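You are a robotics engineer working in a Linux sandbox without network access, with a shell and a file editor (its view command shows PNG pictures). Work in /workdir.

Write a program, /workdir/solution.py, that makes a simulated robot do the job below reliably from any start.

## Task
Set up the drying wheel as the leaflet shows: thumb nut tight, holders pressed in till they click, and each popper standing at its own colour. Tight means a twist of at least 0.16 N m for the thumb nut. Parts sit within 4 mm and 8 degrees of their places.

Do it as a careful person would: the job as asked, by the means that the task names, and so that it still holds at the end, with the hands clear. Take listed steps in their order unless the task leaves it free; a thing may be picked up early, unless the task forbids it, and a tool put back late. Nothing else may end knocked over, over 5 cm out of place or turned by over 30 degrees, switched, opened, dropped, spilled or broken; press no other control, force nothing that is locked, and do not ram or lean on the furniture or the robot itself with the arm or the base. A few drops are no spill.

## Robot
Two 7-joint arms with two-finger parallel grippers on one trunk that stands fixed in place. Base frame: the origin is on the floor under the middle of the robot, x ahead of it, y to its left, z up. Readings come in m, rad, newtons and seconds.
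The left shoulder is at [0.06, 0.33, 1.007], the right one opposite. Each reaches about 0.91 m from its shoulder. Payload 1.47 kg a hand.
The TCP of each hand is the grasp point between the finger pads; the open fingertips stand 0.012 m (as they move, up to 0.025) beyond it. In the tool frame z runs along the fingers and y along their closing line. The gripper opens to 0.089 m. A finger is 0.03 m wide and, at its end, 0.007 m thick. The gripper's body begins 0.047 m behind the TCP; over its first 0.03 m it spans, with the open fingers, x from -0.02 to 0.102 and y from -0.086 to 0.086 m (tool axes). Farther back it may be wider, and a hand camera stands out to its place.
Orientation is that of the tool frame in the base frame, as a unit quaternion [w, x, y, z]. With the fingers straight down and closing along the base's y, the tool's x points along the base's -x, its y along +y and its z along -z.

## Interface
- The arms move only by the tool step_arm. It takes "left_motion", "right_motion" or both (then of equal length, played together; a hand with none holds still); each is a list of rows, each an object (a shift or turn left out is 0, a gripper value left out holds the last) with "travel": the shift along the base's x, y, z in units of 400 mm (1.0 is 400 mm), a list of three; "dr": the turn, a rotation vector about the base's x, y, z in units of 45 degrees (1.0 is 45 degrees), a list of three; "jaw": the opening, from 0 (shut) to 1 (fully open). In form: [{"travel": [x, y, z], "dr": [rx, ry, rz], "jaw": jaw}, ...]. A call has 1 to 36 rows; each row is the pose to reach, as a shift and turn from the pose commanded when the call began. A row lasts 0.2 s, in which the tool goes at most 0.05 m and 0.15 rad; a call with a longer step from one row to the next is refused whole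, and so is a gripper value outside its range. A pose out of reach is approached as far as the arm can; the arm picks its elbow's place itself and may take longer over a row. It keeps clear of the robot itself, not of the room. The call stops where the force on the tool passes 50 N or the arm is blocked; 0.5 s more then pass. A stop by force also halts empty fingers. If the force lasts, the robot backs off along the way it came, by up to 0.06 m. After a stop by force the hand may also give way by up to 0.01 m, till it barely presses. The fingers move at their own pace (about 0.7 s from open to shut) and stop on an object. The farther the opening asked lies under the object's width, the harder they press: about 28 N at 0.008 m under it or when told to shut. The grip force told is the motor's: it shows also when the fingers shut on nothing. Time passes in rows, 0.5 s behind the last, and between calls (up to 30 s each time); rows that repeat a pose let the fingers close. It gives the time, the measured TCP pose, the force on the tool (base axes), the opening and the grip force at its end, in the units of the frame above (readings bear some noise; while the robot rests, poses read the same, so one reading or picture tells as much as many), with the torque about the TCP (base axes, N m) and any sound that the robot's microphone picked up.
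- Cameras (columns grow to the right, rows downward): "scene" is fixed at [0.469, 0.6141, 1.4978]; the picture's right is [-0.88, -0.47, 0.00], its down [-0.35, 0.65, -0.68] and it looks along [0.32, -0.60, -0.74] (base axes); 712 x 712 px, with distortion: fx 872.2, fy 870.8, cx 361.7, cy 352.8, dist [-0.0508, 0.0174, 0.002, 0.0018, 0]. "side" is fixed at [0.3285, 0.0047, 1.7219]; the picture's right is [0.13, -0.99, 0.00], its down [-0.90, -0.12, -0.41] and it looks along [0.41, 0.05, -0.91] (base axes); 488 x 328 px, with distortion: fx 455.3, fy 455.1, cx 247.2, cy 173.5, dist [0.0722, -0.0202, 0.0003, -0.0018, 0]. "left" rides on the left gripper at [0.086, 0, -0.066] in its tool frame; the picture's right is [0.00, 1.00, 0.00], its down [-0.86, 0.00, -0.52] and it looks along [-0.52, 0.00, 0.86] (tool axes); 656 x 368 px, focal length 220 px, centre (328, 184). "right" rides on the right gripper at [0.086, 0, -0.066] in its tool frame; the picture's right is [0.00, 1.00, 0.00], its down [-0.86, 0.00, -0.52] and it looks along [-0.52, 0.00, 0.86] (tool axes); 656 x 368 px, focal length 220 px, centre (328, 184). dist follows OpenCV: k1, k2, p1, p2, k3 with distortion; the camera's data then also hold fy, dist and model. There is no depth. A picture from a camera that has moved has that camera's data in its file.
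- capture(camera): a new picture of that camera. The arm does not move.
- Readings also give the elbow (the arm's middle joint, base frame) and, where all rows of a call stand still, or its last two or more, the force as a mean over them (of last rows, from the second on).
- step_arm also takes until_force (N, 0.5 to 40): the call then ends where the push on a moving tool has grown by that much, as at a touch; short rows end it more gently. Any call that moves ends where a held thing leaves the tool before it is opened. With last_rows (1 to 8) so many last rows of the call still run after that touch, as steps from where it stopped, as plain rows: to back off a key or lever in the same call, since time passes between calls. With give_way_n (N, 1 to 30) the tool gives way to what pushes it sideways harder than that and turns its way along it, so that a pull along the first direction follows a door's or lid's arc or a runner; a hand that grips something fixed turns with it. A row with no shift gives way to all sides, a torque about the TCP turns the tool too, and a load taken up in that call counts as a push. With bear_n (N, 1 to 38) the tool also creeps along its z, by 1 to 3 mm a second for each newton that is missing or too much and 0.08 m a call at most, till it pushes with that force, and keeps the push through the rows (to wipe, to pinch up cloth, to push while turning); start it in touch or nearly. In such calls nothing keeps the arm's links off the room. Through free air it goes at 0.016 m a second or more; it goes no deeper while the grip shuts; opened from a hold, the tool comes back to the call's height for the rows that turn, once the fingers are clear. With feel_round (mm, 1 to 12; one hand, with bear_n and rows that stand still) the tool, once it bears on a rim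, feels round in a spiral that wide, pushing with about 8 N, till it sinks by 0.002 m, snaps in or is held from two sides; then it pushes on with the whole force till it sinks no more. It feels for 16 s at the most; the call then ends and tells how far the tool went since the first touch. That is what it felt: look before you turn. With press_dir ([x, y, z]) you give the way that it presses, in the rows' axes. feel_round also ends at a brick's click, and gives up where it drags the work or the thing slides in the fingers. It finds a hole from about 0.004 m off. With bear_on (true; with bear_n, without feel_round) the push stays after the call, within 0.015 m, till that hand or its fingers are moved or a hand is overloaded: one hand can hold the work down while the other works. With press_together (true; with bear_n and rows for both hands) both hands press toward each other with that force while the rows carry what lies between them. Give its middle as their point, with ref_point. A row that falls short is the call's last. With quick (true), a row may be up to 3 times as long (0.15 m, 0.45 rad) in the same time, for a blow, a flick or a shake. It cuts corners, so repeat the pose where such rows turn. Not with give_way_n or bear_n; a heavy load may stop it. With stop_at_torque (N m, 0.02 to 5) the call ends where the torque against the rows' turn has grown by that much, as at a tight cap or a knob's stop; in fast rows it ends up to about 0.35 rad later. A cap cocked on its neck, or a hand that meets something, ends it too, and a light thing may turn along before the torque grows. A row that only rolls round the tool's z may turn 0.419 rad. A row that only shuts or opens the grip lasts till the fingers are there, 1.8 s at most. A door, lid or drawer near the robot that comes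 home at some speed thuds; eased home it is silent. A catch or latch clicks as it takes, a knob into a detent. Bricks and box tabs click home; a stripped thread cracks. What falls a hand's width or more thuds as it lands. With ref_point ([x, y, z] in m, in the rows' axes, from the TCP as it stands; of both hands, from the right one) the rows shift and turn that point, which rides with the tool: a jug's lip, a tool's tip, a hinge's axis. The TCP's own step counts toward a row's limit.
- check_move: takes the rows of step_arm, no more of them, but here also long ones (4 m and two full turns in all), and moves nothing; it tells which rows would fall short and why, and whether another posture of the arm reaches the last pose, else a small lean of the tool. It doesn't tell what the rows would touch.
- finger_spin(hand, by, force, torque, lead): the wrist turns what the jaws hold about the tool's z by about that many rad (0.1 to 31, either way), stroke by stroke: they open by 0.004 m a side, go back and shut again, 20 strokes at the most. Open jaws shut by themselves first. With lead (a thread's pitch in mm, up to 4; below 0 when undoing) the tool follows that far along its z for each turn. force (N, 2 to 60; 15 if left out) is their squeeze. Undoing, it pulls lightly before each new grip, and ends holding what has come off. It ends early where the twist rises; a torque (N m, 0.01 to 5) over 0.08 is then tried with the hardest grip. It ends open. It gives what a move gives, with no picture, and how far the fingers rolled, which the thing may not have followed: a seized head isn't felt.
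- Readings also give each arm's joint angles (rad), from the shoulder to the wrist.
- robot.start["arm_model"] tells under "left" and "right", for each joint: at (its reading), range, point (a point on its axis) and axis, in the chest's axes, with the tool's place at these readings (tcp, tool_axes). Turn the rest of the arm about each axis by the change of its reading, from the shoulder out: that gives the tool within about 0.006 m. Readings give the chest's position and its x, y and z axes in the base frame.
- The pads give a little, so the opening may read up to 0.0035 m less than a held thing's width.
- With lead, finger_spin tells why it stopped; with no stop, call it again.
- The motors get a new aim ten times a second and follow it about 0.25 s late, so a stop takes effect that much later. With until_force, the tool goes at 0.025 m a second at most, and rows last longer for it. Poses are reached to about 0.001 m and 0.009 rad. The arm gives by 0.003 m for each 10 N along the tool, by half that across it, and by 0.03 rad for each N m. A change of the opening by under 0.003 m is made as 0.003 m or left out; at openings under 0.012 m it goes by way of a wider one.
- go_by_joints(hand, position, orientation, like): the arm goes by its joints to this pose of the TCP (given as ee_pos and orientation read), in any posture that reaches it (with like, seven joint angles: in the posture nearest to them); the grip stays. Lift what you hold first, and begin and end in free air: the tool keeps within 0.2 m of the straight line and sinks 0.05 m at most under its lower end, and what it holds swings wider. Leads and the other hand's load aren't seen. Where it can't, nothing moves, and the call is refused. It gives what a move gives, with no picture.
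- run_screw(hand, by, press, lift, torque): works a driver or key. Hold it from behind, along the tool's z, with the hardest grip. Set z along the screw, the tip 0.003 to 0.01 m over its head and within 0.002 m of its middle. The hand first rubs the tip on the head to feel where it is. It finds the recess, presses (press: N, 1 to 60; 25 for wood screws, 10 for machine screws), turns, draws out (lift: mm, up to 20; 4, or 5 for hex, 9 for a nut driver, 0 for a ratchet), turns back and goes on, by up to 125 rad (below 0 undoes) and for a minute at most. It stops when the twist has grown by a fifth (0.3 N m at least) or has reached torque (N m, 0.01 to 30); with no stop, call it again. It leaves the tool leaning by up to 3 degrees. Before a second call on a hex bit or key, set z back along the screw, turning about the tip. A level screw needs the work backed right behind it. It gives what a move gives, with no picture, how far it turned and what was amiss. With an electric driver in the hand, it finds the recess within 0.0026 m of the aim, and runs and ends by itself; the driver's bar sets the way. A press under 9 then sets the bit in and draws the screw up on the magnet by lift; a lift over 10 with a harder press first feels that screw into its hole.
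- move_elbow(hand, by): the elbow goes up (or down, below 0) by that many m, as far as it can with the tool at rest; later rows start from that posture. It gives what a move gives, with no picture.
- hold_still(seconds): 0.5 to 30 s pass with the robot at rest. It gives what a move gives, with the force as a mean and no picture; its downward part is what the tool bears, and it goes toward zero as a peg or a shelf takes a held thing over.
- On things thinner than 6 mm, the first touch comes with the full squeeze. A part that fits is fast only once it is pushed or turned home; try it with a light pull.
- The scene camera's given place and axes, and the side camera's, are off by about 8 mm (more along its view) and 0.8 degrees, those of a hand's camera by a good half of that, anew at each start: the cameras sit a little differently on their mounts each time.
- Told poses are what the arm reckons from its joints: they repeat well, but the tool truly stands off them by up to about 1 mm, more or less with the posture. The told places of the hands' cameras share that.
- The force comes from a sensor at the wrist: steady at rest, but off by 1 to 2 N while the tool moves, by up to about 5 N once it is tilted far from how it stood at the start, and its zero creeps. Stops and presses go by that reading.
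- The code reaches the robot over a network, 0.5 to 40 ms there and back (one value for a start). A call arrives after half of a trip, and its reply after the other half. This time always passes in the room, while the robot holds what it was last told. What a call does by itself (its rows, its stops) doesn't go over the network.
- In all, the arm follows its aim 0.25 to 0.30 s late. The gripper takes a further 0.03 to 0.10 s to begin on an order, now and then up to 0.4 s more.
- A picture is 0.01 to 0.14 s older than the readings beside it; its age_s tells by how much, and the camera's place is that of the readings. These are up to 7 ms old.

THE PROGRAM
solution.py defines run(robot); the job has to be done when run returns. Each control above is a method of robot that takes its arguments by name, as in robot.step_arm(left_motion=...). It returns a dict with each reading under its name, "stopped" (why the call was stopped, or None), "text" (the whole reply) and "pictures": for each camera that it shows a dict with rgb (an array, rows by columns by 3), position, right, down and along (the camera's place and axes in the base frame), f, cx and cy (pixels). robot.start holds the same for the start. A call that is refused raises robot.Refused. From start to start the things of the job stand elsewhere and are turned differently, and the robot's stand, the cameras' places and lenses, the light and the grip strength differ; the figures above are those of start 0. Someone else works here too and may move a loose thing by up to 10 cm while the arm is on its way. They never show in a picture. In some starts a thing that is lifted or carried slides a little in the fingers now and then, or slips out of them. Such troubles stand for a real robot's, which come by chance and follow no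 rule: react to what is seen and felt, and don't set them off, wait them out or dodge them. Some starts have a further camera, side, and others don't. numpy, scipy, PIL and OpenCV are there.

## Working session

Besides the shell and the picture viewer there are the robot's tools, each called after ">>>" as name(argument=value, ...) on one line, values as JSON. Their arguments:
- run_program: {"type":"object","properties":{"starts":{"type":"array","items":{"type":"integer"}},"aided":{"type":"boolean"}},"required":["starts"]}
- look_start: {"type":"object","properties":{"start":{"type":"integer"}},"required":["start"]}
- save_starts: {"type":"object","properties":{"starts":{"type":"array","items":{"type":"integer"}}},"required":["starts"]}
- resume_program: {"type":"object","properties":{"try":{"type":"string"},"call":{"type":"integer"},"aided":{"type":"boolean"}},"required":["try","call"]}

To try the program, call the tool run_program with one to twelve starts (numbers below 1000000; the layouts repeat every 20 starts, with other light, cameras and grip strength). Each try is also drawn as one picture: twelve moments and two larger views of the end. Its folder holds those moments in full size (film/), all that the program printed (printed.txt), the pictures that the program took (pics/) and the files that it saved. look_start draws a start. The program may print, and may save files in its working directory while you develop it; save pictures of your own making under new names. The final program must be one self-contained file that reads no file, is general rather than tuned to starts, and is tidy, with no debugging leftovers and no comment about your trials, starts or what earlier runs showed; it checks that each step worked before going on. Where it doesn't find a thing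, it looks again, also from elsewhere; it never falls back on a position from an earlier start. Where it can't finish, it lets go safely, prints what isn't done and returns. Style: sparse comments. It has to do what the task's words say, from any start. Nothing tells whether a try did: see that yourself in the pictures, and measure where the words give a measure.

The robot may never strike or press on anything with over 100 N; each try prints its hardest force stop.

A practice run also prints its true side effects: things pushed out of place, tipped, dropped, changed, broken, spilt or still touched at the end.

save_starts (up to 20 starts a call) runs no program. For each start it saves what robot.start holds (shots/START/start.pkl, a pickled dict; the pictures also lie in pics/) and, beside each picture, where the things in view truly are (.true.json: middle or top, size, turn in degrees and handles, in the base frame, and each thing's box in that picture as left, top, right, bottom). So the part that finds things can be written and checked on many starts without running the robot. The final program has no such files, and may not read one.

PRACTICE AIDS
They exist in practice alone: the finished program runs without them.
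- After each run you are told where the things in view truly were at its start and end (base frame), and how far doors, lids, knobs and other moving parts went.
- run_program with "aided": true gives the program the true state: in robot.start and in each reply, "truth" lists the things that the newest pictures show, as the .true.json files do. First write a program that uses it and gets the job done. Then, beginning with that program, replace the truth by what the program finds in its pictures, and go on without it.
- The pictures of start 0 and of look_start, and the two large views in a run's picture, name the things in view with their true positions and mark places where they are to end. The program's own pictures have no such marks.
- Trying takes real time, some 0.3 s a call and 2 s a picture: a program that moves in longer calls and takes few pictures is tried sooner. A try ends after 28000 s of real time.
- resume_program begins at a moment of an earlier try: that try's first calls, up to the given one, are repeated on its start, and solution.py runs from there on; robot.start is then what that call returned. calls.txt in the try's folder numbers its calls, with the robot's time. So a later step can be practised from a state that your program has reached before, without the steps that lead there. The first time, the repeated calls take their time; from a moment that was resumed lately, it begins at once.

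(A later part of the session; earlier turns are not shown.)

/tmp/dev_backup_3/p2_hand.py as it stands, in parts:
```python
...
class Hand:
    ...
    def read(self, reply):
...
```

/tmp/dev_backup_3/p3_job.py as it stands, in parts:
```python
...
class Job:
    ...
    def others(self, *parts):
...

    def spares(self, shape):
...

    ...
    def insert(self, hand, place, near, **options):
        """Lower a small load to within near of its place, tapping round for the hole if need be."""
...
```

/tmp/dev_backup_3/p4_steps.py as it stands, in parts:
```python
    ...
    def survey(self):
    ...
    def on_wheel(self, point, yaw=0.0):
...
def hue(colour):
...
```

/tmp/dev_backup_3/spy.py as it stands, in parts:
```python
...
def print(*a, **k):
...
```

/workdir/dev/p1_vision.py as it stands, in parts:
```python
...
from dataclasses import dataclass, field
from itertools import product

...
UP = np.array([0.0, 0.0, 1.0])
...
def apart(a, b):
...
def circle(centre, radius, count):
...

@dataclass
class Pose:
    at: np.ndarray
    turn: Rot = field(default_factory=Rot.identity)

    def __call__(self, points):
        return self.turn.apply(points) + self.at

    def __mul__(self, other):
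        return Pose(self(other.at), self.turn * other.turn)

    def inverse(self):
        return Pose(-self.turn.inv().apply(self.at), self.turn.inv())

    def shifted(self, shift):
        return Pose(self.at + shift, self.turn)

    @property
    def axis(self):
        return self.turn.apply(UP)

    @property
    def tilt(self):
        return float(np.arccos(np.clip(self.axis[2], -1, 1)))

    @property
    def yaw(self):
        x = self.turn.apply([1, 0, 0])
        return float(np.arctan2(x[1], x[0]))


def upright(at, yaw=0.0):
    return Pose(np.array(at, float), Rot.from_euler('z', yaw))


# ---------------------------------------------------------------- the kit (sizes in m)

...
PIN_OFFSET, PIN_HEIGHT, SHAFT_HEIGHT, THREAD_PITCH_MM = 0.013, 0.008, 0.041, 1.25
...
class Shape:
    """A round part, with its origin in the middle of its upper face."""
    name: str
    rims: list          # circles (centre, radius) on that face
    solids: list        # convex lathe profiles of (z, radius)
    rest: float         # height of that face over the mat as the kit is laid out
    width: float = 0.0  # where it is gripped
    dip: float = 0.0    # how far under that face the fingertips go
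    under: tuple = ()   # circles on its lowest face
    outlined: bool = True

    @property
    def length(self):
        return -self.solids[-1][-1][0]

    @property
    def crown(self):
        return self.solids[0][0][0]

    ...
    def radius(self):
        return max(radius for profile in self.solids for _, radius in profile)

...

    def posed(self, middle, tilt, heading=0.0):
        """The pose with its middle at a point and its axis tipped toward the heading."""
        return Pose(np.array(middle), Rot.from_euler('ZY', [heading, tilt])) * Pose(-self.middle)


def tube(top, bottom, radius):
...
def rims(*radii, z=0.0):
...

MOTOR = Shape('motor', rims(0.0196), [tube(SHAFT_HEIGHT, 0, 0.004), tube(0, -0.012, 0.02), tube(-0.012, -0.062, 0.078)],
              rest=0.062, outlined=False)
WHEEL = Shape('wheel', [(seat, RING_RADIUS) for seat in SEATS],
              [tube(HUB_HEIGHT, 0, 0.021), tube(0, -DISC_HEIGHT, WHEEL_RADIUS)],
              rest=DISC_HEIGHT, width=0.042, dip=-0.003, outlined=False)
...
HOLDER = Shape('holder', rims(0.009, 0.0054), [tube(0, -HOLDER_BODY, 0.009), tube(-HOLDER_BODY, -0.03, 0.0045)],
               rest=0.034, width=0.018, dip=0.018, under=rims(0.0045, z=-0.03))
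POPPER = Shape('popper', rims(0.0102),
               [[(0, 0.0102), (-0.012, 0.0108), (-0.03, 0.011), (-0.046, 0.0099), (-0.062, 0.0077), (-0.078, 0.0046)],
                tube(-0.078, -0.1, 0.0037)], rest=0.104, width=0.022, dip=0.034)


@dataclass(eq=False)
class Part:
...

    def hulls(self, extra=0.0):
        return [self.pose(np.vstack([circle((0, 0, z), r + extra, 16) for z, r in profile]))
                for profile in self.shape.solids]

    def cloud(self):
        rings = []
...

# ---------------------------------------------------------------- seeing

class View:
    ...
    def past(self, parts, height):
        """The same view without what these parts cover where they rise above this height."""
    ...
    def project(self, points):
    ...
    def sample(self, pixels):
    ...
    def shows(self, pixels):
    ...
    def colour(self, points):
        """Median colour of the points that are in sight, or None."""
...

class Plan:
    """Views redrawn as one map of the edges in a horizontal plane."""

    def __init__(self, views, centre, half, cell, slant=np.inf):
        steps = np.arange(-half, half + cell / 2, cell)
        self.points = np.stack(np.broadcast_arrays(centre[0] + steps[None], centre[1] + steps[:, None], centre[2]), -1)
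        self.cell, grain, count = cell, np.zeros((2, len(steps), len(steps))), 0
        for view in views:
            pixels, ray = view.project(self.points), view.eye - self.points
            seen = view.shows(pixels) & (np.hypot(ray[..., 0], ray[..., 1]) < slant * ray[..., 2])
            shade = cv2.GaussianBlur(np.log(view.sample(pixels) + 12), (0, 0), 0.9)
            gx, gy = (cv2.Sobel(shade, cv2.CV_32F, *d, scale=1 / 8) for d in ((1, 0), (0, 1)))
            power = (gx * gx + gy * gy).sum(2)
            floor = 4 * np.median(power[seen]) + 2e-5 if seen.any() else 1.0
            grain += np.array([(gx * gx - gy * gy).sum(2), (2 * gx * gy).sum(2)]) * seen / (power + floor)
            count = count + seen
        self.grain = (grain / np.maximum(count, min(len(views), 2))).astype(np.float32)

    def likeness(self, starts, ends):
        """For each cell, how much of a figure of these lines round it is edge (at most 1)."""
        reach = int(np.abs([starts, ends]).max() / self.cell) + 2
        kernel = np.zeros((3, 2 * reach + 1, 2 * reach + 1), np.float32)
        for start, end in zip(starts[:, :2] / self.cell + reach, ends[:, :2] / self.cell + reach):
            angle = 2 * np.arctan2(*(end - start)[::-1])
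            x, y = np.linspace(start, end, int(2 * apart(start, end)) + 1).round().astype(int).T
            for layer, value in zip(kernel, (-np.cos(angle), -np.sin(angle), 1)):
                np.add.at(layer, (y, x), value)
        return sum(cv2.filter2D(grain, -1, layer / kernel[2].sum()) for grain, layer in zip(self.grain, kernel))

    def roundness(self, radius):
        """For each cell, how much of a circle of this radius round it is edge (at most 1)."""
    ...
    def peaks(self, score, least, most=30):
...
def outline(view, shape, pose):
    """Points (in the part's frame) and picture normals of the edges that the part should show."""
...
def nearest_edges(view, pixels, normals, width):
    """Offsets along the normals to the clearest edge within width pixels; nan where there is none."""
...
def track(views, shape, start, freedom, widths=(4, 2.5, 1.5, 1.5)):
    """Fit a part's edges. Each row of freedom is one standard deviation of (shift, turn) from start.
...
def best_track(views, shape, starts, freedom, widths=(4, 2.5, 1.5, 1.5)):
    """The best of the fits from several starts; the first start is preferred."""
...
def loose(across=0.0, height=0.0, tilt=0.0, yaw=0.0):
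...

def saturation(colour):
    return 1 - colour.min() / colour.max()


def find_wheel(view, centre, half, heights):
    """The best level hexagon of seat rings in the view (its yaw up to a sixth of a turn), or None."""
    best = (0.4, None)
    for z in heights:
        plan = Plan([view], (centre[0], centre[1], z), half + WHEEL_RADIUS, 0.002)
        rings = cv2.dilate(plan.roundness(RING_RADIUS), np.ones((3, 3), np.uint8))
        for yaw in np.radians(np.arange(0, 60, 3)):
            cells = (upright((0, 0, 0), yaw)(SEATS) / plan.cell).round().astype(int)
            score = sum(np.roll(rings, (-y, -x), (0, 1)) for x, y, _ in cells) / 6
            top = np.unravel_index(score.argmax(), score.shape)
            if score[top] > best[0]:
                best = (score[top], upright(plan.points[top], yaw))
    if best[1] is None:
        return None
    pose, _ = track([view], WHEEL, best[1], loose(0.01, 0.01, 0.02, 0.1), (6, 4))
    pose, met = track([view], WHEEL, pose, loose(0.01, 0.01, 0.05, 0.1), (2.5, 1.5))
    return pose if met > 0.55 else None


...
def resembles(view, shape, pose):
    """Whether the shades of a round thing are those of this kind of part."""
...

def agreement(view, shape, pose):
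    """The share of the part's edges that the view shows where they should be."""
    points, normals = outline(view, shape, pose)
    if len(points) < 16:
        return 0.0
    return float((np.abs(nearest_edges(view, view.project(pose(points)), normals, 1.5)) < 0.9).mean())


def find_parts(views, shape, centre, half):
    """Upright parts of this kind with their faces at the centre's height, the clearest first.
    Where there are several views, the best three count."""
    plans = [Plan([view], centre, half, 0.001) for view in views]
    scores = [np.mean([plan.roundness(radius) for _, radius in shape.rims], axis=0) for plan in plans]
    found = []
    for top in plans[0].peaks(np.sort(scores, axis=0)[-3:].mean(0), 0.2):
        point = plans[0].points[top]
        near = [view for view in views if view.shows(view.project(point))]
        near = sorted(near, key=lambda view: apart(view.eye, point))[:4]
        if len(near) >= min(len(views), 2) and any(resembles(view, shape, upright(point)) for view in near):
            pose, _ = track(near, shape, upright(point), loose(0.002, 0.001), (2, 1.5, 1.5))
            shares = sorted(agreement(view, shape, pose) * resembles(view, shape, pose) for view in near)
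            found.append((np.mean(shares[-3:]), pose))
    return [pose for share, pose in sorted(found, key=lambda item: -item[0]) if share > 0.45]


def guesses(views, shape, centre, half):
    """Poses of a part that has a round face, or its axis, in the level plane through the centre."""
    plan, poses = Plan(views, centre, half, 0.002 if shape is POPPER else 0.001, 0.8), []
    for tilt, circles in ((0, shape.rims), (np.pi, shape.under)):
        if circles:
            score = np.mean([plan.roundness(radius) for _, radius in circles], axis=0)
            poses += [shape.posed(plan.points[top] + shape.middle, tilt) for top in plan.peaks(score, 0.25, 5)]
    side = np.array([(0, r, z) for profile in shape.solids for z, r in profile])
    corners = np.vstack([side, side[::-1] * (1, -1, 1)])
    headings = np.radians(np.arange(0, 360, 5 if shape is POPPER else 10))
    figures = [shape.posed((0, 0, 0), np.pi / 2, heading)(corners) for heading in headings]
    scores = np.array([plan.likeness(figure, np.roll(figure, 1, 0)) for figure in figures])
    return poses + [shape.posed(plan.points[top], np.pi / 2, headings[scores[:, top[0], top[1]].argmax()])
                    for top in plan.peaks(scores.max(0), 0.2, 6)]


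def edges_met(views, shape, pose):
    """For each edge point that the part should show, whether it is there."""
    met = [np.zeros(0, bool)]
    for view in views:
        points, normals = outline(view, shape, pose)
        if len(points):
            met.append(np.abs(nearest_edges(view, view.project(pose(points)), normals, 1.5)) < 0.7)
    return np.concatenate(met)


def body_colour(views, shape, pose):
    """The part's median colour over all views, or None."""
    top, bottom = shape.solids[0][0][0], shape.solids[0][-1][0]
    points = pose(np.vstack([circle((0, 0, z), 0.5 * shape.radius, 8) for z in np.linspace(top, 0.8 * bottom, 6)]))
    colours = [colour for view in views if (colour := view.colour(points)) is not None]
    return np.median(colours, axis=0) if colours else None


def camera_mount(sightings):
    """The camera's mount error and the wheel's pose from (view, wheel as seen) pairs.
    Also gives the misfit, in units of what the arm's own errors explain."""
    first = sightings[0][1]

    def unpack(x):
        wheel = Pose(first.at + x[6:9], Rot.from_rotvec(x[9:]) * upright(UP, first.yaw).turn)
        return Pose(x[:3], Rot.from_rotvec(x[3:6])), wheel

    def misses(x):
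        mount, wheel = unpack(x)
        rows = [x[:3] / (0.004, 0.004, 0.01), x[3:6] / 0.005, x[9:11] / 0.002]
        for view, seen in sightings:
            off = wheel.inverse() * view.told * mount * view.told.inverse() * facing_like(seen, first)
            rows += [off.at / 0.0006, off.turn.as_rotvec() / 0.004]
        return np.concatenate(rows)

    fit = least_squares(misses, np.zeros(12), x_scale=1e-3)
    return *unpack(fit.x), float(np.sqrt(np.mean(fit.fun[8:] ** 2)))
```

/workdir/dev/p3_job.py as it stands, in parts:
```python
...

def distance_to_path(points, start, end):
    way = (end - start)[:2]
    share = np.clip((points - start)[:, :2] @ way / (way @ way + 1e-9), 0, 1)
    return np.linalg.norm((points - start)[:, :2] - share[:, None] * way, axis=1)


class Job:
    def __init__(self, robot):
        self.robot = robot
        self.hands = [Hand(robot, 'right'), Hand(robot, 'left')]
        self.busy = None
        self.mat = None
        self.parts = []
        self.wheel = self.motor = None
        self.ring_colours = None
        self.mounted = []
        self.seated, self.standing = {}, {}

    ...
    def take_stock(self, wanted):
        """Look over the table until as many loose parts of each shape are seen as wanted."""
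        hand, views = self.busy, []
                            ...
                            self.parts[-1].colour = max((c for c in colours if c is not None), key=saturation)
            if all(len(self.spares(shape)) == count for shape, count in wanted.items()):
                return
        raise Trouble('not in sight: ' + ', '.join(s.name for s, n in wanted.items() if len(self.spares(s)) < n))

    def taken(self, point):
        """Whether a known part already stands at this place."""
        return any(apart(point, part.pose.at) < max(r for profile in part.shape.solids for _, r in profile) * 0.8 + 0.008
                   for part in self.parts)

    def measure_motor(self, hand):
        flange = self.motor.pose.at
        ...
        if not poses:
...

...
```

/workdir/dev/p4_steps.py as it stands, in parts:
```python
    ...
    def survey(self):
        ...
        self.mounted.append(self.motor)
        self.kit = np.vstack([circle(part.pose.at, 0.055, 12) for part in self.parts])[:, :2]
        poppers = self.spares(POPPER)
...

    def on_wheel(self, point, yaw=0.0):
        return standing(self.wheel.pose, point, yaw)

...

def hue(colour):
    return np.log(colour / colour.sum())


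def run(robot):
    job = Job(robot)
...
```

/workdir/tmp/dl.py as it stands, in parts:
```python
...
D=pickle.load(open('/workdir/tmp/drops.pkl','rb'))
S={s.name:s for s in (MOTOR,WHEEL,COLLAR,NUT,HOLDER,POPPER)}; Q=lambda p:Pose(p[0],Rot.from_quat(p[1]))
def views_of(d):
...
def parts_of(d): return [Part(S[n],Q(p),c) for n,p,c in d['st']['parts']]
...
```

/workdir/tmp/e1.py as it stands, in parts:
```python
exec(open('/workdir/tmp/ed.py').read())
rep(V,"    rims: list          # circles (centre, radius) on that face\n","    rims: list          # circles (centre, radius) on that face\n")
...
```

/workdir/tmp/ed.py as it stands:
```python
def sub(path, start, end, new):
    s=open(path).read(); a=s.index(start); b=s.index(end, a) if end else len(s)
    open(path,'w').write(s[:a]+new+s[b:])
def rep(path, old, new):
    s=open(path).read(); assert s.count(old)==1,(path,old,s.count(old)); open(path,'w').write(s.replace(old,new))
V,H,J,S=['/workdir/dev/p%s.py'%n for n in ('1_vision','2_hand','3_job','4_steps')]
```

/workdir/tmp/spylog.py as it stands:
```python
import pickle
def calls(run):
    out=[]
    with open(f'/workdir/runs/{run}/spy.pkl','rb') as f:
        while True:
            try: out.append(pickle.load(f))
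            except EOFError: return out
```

View /workdir/tmp/a.png

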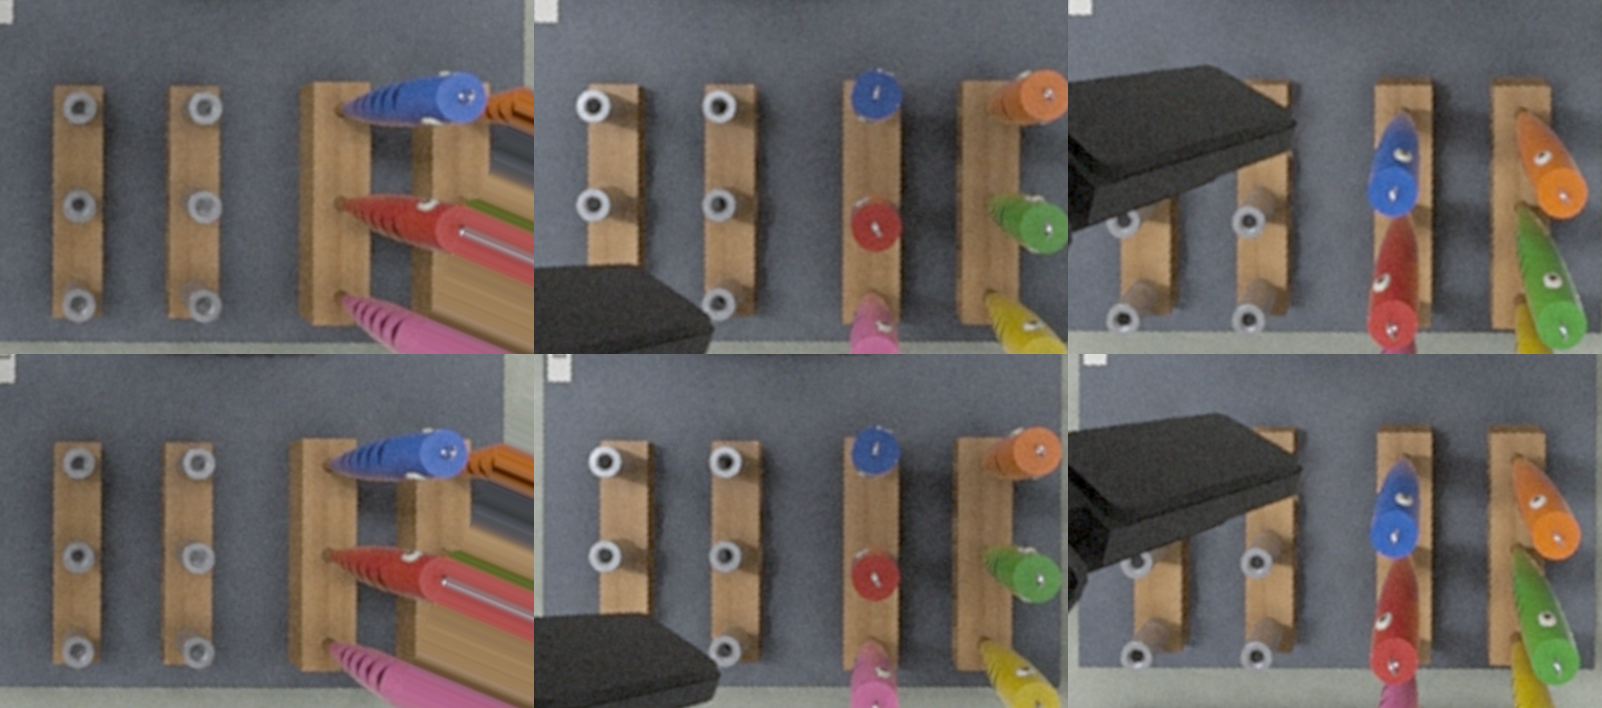

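```bash
cd /workdir; python3 - <<'E'
exec(open('/workdir/tmp/ed.py').read())
# ---- geometry and shapes
rep(V,"@dataclass\nclass Pose:",'''def block(half_x, half_y, heights):
    """Points that fill a box."""
    rows = (np.linspace(-half, half, int(half / 0.004) + 2) for half in (half_x, half_y))
    return np.array(list(product(*rows, heights)))


@dataclass
class Pose:''')
rep(V,'''        return float(np.arctan2(x[1], x[0]))


def upright''','''        return float(np.arctan2(x[1], x[0]))

    @property
    def heading(self):
        return float(np.arctan2(*self.axis[1::-1]))


def upright''')
rep(V,"    under: tuple = ()   # circles on its lowest face\n","    under: tuple = ()   # circles on its lowest face\n    housing: tuple = ()  # further convex pieces, as points\n")
rep(V,"        return max(radius for profile in self.solids for _, radius in profile)","        return np.linalg.norm(np.vstack(self.hulls())[:, :2], axis=1).max()")
rep(V,"    def posed(self, middle",'''    def hulls(self, extra=0.0):
        return [*(np.vstack([circle((0, 0, z), r + extra, 16 + int(200 * r)) for z, r in profile])
                  for profile in self.solids), *self.housing]

    def posed(self, middle''')
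sub(V,"MOTOR = Shape(","WHEEL = Shape(",'''MOTOR = Shape('motor', rims(0.0196), [tube(SHAFT_HEIGHT, 0, 0.004), tube(0, -0.012, 0.02)],
              rest=0.062, housing=(block(0.056, 0.056, (-0.012, -0.036, -0.06)),), outlined=False)
''')
rep(V,"rest=0.104, width=0.022, dip=0.034)\n","rest=0.104, width=0.022, dip=0.034)\nRACKS = {HOLDER: (0.015, 0.012), POPPER: (0.017, 0.018)}  # margin round the holes, height\n")
sub(V,"    def hulls(self, extra=0.0):\n        return [self.pose(","# ---------------------------------------------------------------- seeing",'''    @property
    def middle(self):
        return self.pose(self.shape.middle)

    def hulls(self, extra=0.0):
        return [self.pose(hull) for hull in self.shape.hulls(extra)]

    def cloud(self):
        rings = list(self.shape.housing)
        for profile in self.shape.solids:
            heights, radii = np.array(profile[::-1]).T
            for z in np.linspace(heights[0], heights[-1], int(np.ptp(heights) / 0.012) + 2):
                for radius in np.arange(np.interp(z, heights, radii), 0, -0.02):
                    rings.append(circle((0, 0, z), radius, 8 + int(400 * radius)))
        return self.pose(np.vstack(rings))


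''')
sub(V,"class Plan:","    def likeness(self",'''class Plan:
    """Views redrawn as one map of the edges in a horizontal plane; the steepest views count most."""

    def __init__(self, views, centre, half, cell):
        steps = np.arange(-half, half + cell / 2, cell)
        self.points = np.stack(np.broadcast_arrays(centre[0] + steps[None], centre[1] + steps[:, None], centre[2]), -1)
        grain, total = 0, 1e-9
        for view in views:
            pixels, ray = view.project(self.points), view.eye - self.points
            seen = view.shows(pixels)
            shade = cv2.GaussianBlur(np.log(view.sample(pixels) + 12), (0, 0), 0.9)
            gx, gy = (cv2.Sobel(shade, cv2.CV_32F, *d, scale=1 / 8) for d in ((1, 0), (0, 1)))
            power = (gx * gx + gy * gy).sum(2)
            floor = 4 * np.median(power[seen]) + 2e-5 if seen.any() else 1.0
            weight = seen * (ray[..., 2] ** 2 / (ray * ray).sum(2)) ** 6
            grain = grain + np.array([(gx * gx - gy * gy).sum(2), (2 * gx * gy).sum(2)]) * weight / (power + floor)
            total = total + weight
        self.cell, self.grain = cell, (grain / total).astype(np.float32)

''')
sub(V,"def guesses(views","def camera_mount(",'''def guesses(views, shape, centre, half):
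    """Poses of a part that has a round face, or its axis, in the level plane through the centre."""
    plan, poses = Plan(views, centre, half, 0.002 if shape is POPPER else 0.001), []
    for tilt, circles in ((0, shape.rims), (np.pi, shape.under)):
        if circles:
            score = np.mean([plan.roundness(radius) for _, radius in circles], axis=0)
            poses += [shape.posed(plan.points[top] + shape.middle, tilt) for top in plan.peaks(score, 0.3, 3)]
    side = np.array([(0, r, z) for profile in shape.solids for z, r in profile])
    corners = np.vstack([side, side[::-1] * (1, -1, 1)])
    headings = np.radians(np.arange(0, 360, 5 if shape is POPPER else 10))
    figures = [shape.posed((0, 0, 0), np.pi / 2, heading)(corners) for heading in headings]
    scores = np.array([plan.likeness(figure, np.roll(figure, 1, 0)) for figure in figures])
    return poses + [shape.posed(plan.points[top], np.pi / 2, headings[scores[:, top[0], top[1]].argmax()])
                    for top in plan.peaks(scores.max(0), 0.25, 6)]


def edges_met(views, shape, pose, within=0.7):
    """For each edge point that the part should show, whether it is there within so many pixels."""
    met = [np.zeros(0, bool)]
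    for view in views:
        points, normals = outline(view, shape, pose)
        if len(points):
            met.append(np.abs(nearest_edges(view, view.project(pose(points)), normals, 1.5)) < within)
    return np.concatenate(met)


def evidence(views, earlier, shape, pose):
    """How surely the views show the part, and not something that the earlier views show there too."""
    now, before = edges_met(views, shape, pose), edges_met(earlier, shape, pose)
    chance = max(0.35, 1.5 * before.sum() / (len(before) + 20))
    return (now.sum() - chance * len(now)) / np.sqrt(len(now) + 50)


def head_colour(views, shape, pose):
    """The median colour of the part's upper end, or None."""
    points = pose(np.vstack([circle((0, 0, -z), shape.width / 4, 8) for z in np.linspace(0, 0.7 * shape.dip, 6)]))
    colours = [colour for view in views if (colour := view.colour(points)) is not None]
    return np.median(colours, axis=0) if colours else None


''')
sub(V,"def agreement(view","def find_parts(","")
rep(V,'''            shares = sorted(agreement(view, shape, pose) * resembles(view, shape, pose) for view in near)
''','''            mets = [edges_met([view], shape, pose, 0.9) * resembles(view, shape, pose) for view in near]
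            shares = sorted(met.sum() / max(len(met), 32) for met in mets)
''')
rep(V,"def saturation(colour):\n    return 1 - colour.min() / colour.max()\n","def saturation(colour):\n    return 1 - colour.min() / colour.max()\n\n\ndef unlike(a, b):\n    return float(np.linalg.norm(np.log(a / a.sum()) - np.log(b / b.sum())))\n")
rep(S,"def hue(colour):\n    return np.log(colour / colour.sum())\n\n\n","")
sub(S,"        self.kit = np.vstack(","    def on_wheel(",'''        self.kit = np.array([part.pose.at[:2] for part in self.parts])
        self.racks = np.vstack([rack_between(a, b) for shape in RACKS for a, b in combinations(self.spares(shape), 2)
                                if apart(a.pose.at, b.pose.at) < 0.062] + [np.zeros((0, 3))])
        poppers = self.spares(POPPER)
        costs = [[unlike(ring, popper.colour) for popper in poppers] for ring in self.ring_colours]
        self.popper_for = [poppers[k] for k in linear_sum_assignment(costs)[1]]

''')
rep(V,"from itertools import product","from itertools import combinations, product")
rep(J,"def distance_to_path(",'''def rack_between(a, b):
    """Points on top of the rack that two neighbours stand in, with heights over the mat."""
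    (margin, height), (x, y, _) = RACKS[a.shape], b.pose.at - a.pose.at
    middle = upright((a.pose.at + b.pose.at) * (0.5, 0.5, 0), np.arctan2(y, x))
    return middle(block(np.hypot(x, y) / 2 + margin, margin, [height]))


def distance_to_path(''')
rep(J,"        self.ring_colours = None\n","        self.ring_colours = self.popper_for = None\n        self.kit = self.racks = self.first_views = None\n")
rep(J,"            if all(len(self.spares(shape)) == count for shape, count in wanted.items()):\n                return\n",
"            if all(len(self.spares(shape)) == count for shape, count in wanted.items()):\n                self.first_views = [view.past(self.parts, 0) for view in views]\n                return\n")
sub(J,"        return any(apart(point, part.pose.at) <","    def measure_motor",'''        return any(apart(point, part.pose.at) < 0.8 * part.shape.radius + 0.008 for part in self.parts)

    def spot(self, views, part, point):
        """The evidence for the part near a point, however it lies, and its likeliest pose there."""
        shape, best = part.shape, (0.0, None)
        views = sorted(views, key=lambda view: apart(view.eye, point))[:6]
        floors = [self.mat] + [self.wheel.pose.at[2]] * (apart(point, self.wheel.pose.at) < 0.19)
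        for floor in floors:
            free = [view.past(self.others(part), floor) for view in views]
            for height in {shape.rest, *np.arange(0.003, 0.046, 0.006)}:
                for guess in guesses(free, shape, np.array([point[0], point[1], floor + height]), 0.09 + shape.length / 2):
                    if self.coloured_like(part, head_colour(free, shape, guess)):
                        pose, met = track(free, shape, guess, loose(0.003, 0.003, 0.1, 0.1))
                        if met > 0.5 and (weight := evidence(free, self.first_views, shape, pose)) > best[0]:
                            best = (weight, pose)
        return best

    def coloured_like(self, part, colour):
        if colour is None or (saturation(colour) > 0.3) != (part.shape is POPPER):
            return False
        return part.shape is not POPPER or part is min(self.popper_for, key=lambda other: unlike(other.colour, colour))

''')
E
cat >> tmp/dl.py <<'E'
O=pickle.load(open('/workdir/tmp/old.pkl','rb'))
class FakeRobot:
    start=pickle.load(open('/workdir/shots/1/start.pkl','rb')); Refused=KeyError
def job_of(d):
    job=Job(FakeRobot()); o=O[d['run'][-2:]]; first=parts_of(o)
    job.mat=d['st']['mat']; job.parts=parts_of(d); job.wheel=[p for p in job.parts if p.shape is WHEEL][0]; job.motor=[p for p in job.parts if p.shape is MOTOR][0]
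    job.first_views=[v.past(first,0) for v in views_of(o)]; job.kit=np.array([p.pose.at[:2] for p in first])
    job.racks=np.vstack([rack_between(a,b) for sh in RACKS for a,b in combinations([p for p in first if p.shape is sh],2) if apart(a.pose.at,b.pose.at)<0.062])
    job.popper_for=[p for p in first if p.shape is POPPER]; job.busy=job.hands[d['st']['busy']]
    job.mounted=[job.parts[i] for i in d['st']['mounted']]; job.seated={k:job.parts[i] for k,i in d['st']['seated'].items()}; job.standing={k:job.parts[i] for k,i in d['st']['standing'].items()}
    return job
E
cat > tmp/t36.py <<'E'
exec(open('/workdir/tmp/dl.py').read())
out={}; known=[]
for i,d in enumerate(D):
    if i and D[i-1]['run']!=d['run']: known=[]
    if len(sys.argv)>1 and str(i) not in sys.argv[1:]: continue
    t0=time.time(); sh=S[d['shape']]; views=views_of(d); job=job_of(d); job.parts+=known
    part=Part(sh,upright((0,0,0)))
    if sh is POPPER:
        gone=[p for p in job.popper_for if all(q.shape is not POPPER or unlike(p.colour,q.colour)>1e-6 for q in job.parts)]; part=gone[0]
    at=d['at'] if d['at'] is not None else views[0].eye
    res=sorted((job.spot(views,part,p) for p in [at,*circle(at,0.1,4)]),key=lambda r:-r[0])
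    s=''
    for w,q in res:
        if q is None: continue
        e=min((q(sh.middle+(0.003*UP if sh is POPPER else 0))-t['centre'] for t in d['truth']),key=np.linalg.norm)
        s+=' | %.1f %s'%(w,'ok%.0f'%np.degrees(q.tilt) if np.linalg.norm(e)<0.003 else (e*1000).round().astype(int).tolist())
    print(i,d['shape'],[t['tilt'] for t in d['truth']],'%.0fs'%(time.time()-t0),s,flush=True)
    if res[0][0]>2.5:
        known=known+[Part(sh,res[0][1],part.colour)]; out[i]=(res[0][1].at,res[0][1].turn.as_quat())
if len(sys.argv)==1: pickle.dump(out,open('/workdir/tmp/found.pkl','wb'))
E
timeout 570 python3 tmp/t36.py
```

```text
0 holder [90] 23s  | 4.2 ok94 | 4.2 ok94 | 4.2 ok94 | 1.7 [-195, 20, -69]
1 holder [90] 21s  | 4.6 ok93 | 4.6 ok93 | 4.6 ok93
2 holder [0] 23s  | 5.8 ok1 | 5.8 ok1 | 5.8 ok1 | 1.0 [244, -116, 66]
3 holder [0] 26s  | 6.0 ok1 | 5.9 ok1 | 5.9 ok1
4 holder [90] 26s  | 4.1 ok87 | 4.1 ok87 | 4.1 ok87 | 4.1 ok87 | 1.8 [-82, -144, -2]
5 holder [90] 25s  | 4.7 ok88 | 4.7 ok88 | 1.5 [-103, -72, -77] | 1.5 [-103, -72, -77] | 1.2 [182, -57, 28]
6 popper [98] 17s 
7 popper [86] 18s 
8 clamp collar [180] 19s  | 5.7 ok4 | 1.9 [-21, 197, 90] | 1.7 [-59, 220, -4] | 0.9 [120, 254, 29]
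9 thumb nut [0] 29s  | 8.2 ok1 | 8.2 ok1 | 8.2 ok1
10 holder [0] 30s  | 4.5 ok4 | 4.5 ok4 | 4.5 ok4 | 0.8 [238, -146, 20]
11 holder [0] 18s  | 6.8 ok1 | 6.8 ok1 | 6.8 ok1 | 1.7 [207, -69, 75] | 0.4 [-57, -158, -16]
12 holder [0] 28s  | 7.2 ok0 | 7.2 ok0 | 7.2 ok0 | 0.9 [212, -149, 76]
13 holder [90, 93] 25s  | 6.2 ok92 | 6.2 ok92 | 6.2 ok92 | 5.1 ok89
14 holder [0] 17s  | 6.8 ok1 | 6.7 ok1 | 6.7 ok1 | 6.7 ok1 | 6.7 ok1
15 holder [90] 28s  | 5.2 ok95 | 1.5 [-15, -205, 2] | 0.1 [-15, -94, 2] | 0.1 [-15, -94, 2]
16 clamp collar [0] 19s  | 2.2 [-557, 427, 754]
17 thumb nut [0] 26s  | 9.0 ok2 | 9.0 ok2 | 9.0 ok2
18 holder [90] 17s  | 5.9 ok87 | 5.9 ok87 | 5.9 ok87 | 5.6 ok87
19 holder [90] 30s  | 2.7 ok84 | 2.4 ok94 | 2.4 ok94 | 1.0 [259, -156, 106]
20 holder [90] 28s  | 4.8 ok88 | 4.8 ok88 | 4.8 ok88 | 0.9 [-55, -232, -6]
21 holder [93, 90] 26s  | 3.9 ok93 | 3.9 ok93 | 3.9 ok93 | 1.1 [239, -2, 106]
22 holder [90] 27s  | 7.6 ok90 | 7.6 ok90 | 7.5 ok90
```

```bash
cd /workdir; cat > tmp/t40.py <<'E'
exec(open('/workdir/tmp/dl.py').read())
np.set_printoptions(precision=2,suppress=True,linewidth=200)
for i in (6,24,25):
    d=D[i]; job=job_of(d); views=views_of(d); t=d['truth'][0]; c=np.array(t['centre']); sh=POPPER
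    print([p.colour for p in job.popper_for]); print([p.colour for p in job.parts if p.shape is POPPER])
    vs=[v.past(job.parts,job.mat) for v in views]
    q,met=best_track(vs,sh,[sh.posed(c,np.pi/2,h) for h in np.radians(np.arange(0,360,5))],loose(0.003,0.003,0.1,0.1))
    col=head_colour(vs,sh,q); print(i,met,evidence(vs,job.first_views,sh,q),col,[round(unlike(col,p.colour),2) for p in job.popper_for],[len(edges_met([v],sh,q)) for v in vs])
    for g in guesses(vs,sh,np.array([c[0]+0.03,c[1],c[2]]),0.14): print('   ',(g(sh.middle)-c)*1000,np.degrees([g.tilt,g.heading,q.heading]))
E
python3 tmp/t40.py
```

```text
[array([ 37.12,  73.02, 159.62], dtype=float32), array([190.03,  91.58,  25.64], dtype=float32), array([165.67,  75.62, 118.25], dtype=float32), array([110.54,  31.7 ,  27.58], dtype=float32), array([ 66.82, 131.45,  47.06], dtype=float32), array([189.95, 165.99,  32.57], dtype=float32)]
[array([ 37.12,  73.02, 159.62], dtype=float32), array([165.67,  75.62, 118.25], dtype=float32), array([110.54,  31.7 ,  27.58], dtype=float32), array([ 66.82, 131.45,  47.06], dtype=float32), array([189.95, 165.99,  32.57], dtype=float32)]
6 0.7401129943502824 6.820979938889477 [157.86  81.93  45.4 ] [1.91, 0.66, 0.81, 0.46, 0.96, 0.76] [83, 95, 93, 83]
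    [  0. -40. -50.] [  0.     0.   -89.21]
    [118. -88. -50.] [  0.     0.   -89.21]
    [ 164. -102.  -50.] [  0.     0.   -89.21]
    [0. 2. 0.] [ 90.   -90.   -89.21]
    [-62.  92.   0.] [ 90.   -95.   -89.21]
    [ 8. 40.  0.] [ 90.    95.   -89.21]
    [-44. 112.   0.] [ 90.    80.   -89.21]
    [104. -62.   0.] [ 90.    85.   -89.21]
    [-62. 102.   0.] [ 90.   -95.   -89.21]
[array([ 27.42,  56.25, 125.7 ], dtype=float32), array([141.41,  64.95, 100.88], dtype=float32), array([86.62, 24.96, 19.65], dtype=float32), array([142.32,  68.08,  11.56], dtype=float32), array([142.12, 124.36,  23.9 ], dtype=float32), array([48.34, 98.21, 34.77], dtype=float32)]
[array([141.41,  64.95, 100.88], dtype=float32), array([86.62, 24.96, 19.65], dtype=float32), array([142.32,  68.08,  11.56], dtype=float32), array([142.12, 124.36,  23.9 ], dtype=float32), array([48.34, 98.21, 34.77], dtype=float32)]
24 0.7551020408163265 2.890875276442341 [ 56.56  75.5  143.64] [0.47, 0.97, 1.75, 2.57, 2.09, 1.24] [16, 45, 0, 0, 36]
    [ -8. -42. -50.] [   0.      0.   -101.54]
    [170.  46. -50.] [   0.      0.   -101.54]
    [-26. -36. -50.] [   0.      0.   -101.54]
    [164. -92.   0.] [  90.     85.   -101.54]
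    [148. 120.   0.] [  90.     90.   -101.54]
    [18.  8.  0.] [  90.     75.   -101.54]
    [ 170. -122.    0.] [  90.    -90.   -101.54]
    [134.  80.   0.] [  90.    -90.   -101.54]
    [ 166. -136.    0.] [  90.    -80.   -101.54]
[array([ 27.42,  56.25, 125.7 ], dtype=float32), array([141.41,  64.95, 100.88], dtype=float32), array([86.62, 24.96, 19.65], dtype=float32), array([142.32,  68.08,  11.56], dtype=float32), array([142.12, 124.36,  23.9 ], dtype=float32), array([48.34, 98.21, 34.77], dtype=float32)]
[array([141.41,  64.95, 100.88], dtype=float32), array([86.62, 24.96, 19.65], dtype=float32), array([142.32,  68.08,  11.56], dtype=float32), array([48.34, 98.21, 34.77], dtype=float32)]
25 0.8480725623582767 10.093183207021914 [173.29 151.56  41.44] [2.15, 1.26, 0.89, 0.89, 0.32, 0.82] [84, 64, 90, 89, 114]
    [  8. -38. -50.] [  0.     0.   -76.72]
    [ -8.  64. -50.] [  0.     0.   -76.72]
    [ 34.   8. -50.] [  0.     0.   -76.72]
    [-2.  2.  0.] [ 90.   -75.   -76.72]
    [-20.  22.   0.] [ 90.   -90.   -76.72]
    [-12.  32.   0.] [ 90.   -75.   -76.72]
    [-18.  52.   0.] [ 90.   -85.   -76.72]
    [ 2. 44.  0.] [ 90.    95.   -76.72]
    [12.  8.  0.] [ 90.   105.   -76.72]
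```

```bash
cd /workdir; python3 - <<'E'
exec(open('/workdir/tmp/ed.py').read())
sub(V,"def unlike(a, b):","def find_wheel(",'''def unlike(a, b):
    """How far the hues of two colours differ, whatever their brightness and gloss."""
    a, b = a - a.mean(), b - b.mean()
    return float(np.linalg.norm(a / np.linalg.norm(a) - b / np.linalg.norm(b)))


''')
E
cat > tmp/t41.py <<'E'
exec(open('/workdir/tmp/dl.py').read())
np.set_printoptions(precision=2,suppress=True,linewidth=200)
out=[]
for f in sorted(glob.glob('/workdir/runs/0*/survey.job')):
    st=pickle.load(open(f,'rb')); ix=[i for i,p in enumerate(st['parts']) if p[0]=='popper']
    if not st.get('pf'): continue
    C=np.array([[unlike(r,st['parts'][i][2]) for i in ix] for r in st['rings']]); a=linear_sum_assignment(C)[1]
    own=C[range(6),a]; C[range(6),a]=9
    out.append(([ix[k] for k in a]==st['pf'],round(own.max(),2),round(C.min(),2)))
print(len(out),all(o[0] for o in out),max(o[1] for o in out),min(o[2] for o in out))
E
python3 tmp/t41.py; python3 tmp/t36.py 6 7 23 24 25
```

```text
14 True 0.08 0.29
6 popper [98] 21s  | 6.9 ok97 | 6.9 ok97 | 6.9 ok97 | 6.9 ok97
7 popper [86] 18s 
23 holder [90] 28s  | 5.1 [45, 170, 2] | 3.2 ok85 | 3.2 ok85
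24 popper [86] 19s  | 2.7 [-1, -3, -1] | 2.7 [-1, -3, -1]
25 popper [86] 16s  | 10.4 ok87 | 10.4 ok87 | 10.4 ok87 | 10.4 ok87 | 7.2 ok87
```

```bash
cd /workdir; python3 - <<'E'
import pickle
s=pickle.load(open('/workdir/shots/1/start.pkl','rb'))
m=s['arm_model']['right']
for k,v in m.items(): print(k,v)
E
python3 - <<'E'
import sys; sys.path.insert(0,'/workdir/tmp')
from spylog import calls
import numpy as np
C=calls('026_start23')
for side in ('left','right'):
    J=np.array([o[side+'_joint angles'] for n,k,o in C[20:] if side+'_motion' in k]); print(side,J.min(0),J.max(0))
print([o['text'][-400:] for n,k,o in C if 'joints allow' in o['text']][:1])
E
```

```text
at [0.95173, -0.33039, -0.28187, 1.94517, -0.08971, 1.51268, -2.45166]
range [[-3.05433, 3.05433], [-2.02458, 2.05949], [-3.05433, 3.05433], [-0.05236, 3.15905], [-3.05433, 3.05433], [-1.65806, 3.10669], [-3.05433, 3.05433]]
point [[0.06, -0.33, 0.0], [0.06, -0.33, 0.0], [0.0048, -0.4074, 0.2772], [0.0444, -0.377, 0.2935], [0.316, -0.1621, 0.3514], [0.316, -0.1621, 0.3514], [0.3748, -0.1136, 0.2546]]
axis [[0.0, 0.0, 1.0], [-0.8144, 0.5803, 0.0], [-0.1882, -0.2642, 0.9459], [-0.6297, 0.7716, 0.0902], [0.7703, 0.6352, -0.0559], [-0.6361, 0.7716, 0.0008], [0.0012, 0.002, -1.0]]
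slides [False, False, False, False, False, False, False]
tcp [0.375, -0.1133, 0.1048]
tool_axes [[-1.0, 0.0005, -0.0012], [0.0005, 1.0, 0.002], [0.0012, 0.002, -1.0]]
left [-0.182  0.073 -0.272  0.855 -0.499  0.274 -1.714] [0.59  1.054 0.627 2.187 0.204 1.428 1.285]
right [-0.421 -0.066  0.103  0.724 -0.595  0.319 -0.583] [ 0.717  1.023  0.583  2.361 -0.01   1.314  0.908]
["\nright_contact_force: [0.2, 0.1, 0.0]\nright_moment: [-0.01, 0.02, -0.01]\nright_finger_gap: 0.089\nright_finger_force: 0.1\nright_joint angles: [-0.002, -0.171, 0.347, 2.258, -0.077, 0.515, 0.25]\nright_elbow: [0.059, -0.3119, 1.3039]\nright joints allow a turn about the tool's z of: [3.665, -3.316]\nchest position: [0.0002, -0.0001, 1.007]\nchest axes: [[1.0, 0.0, 0.0], [0.0, 1.0, 0.0], [0.0, 0.0, 1.0]]"]
```

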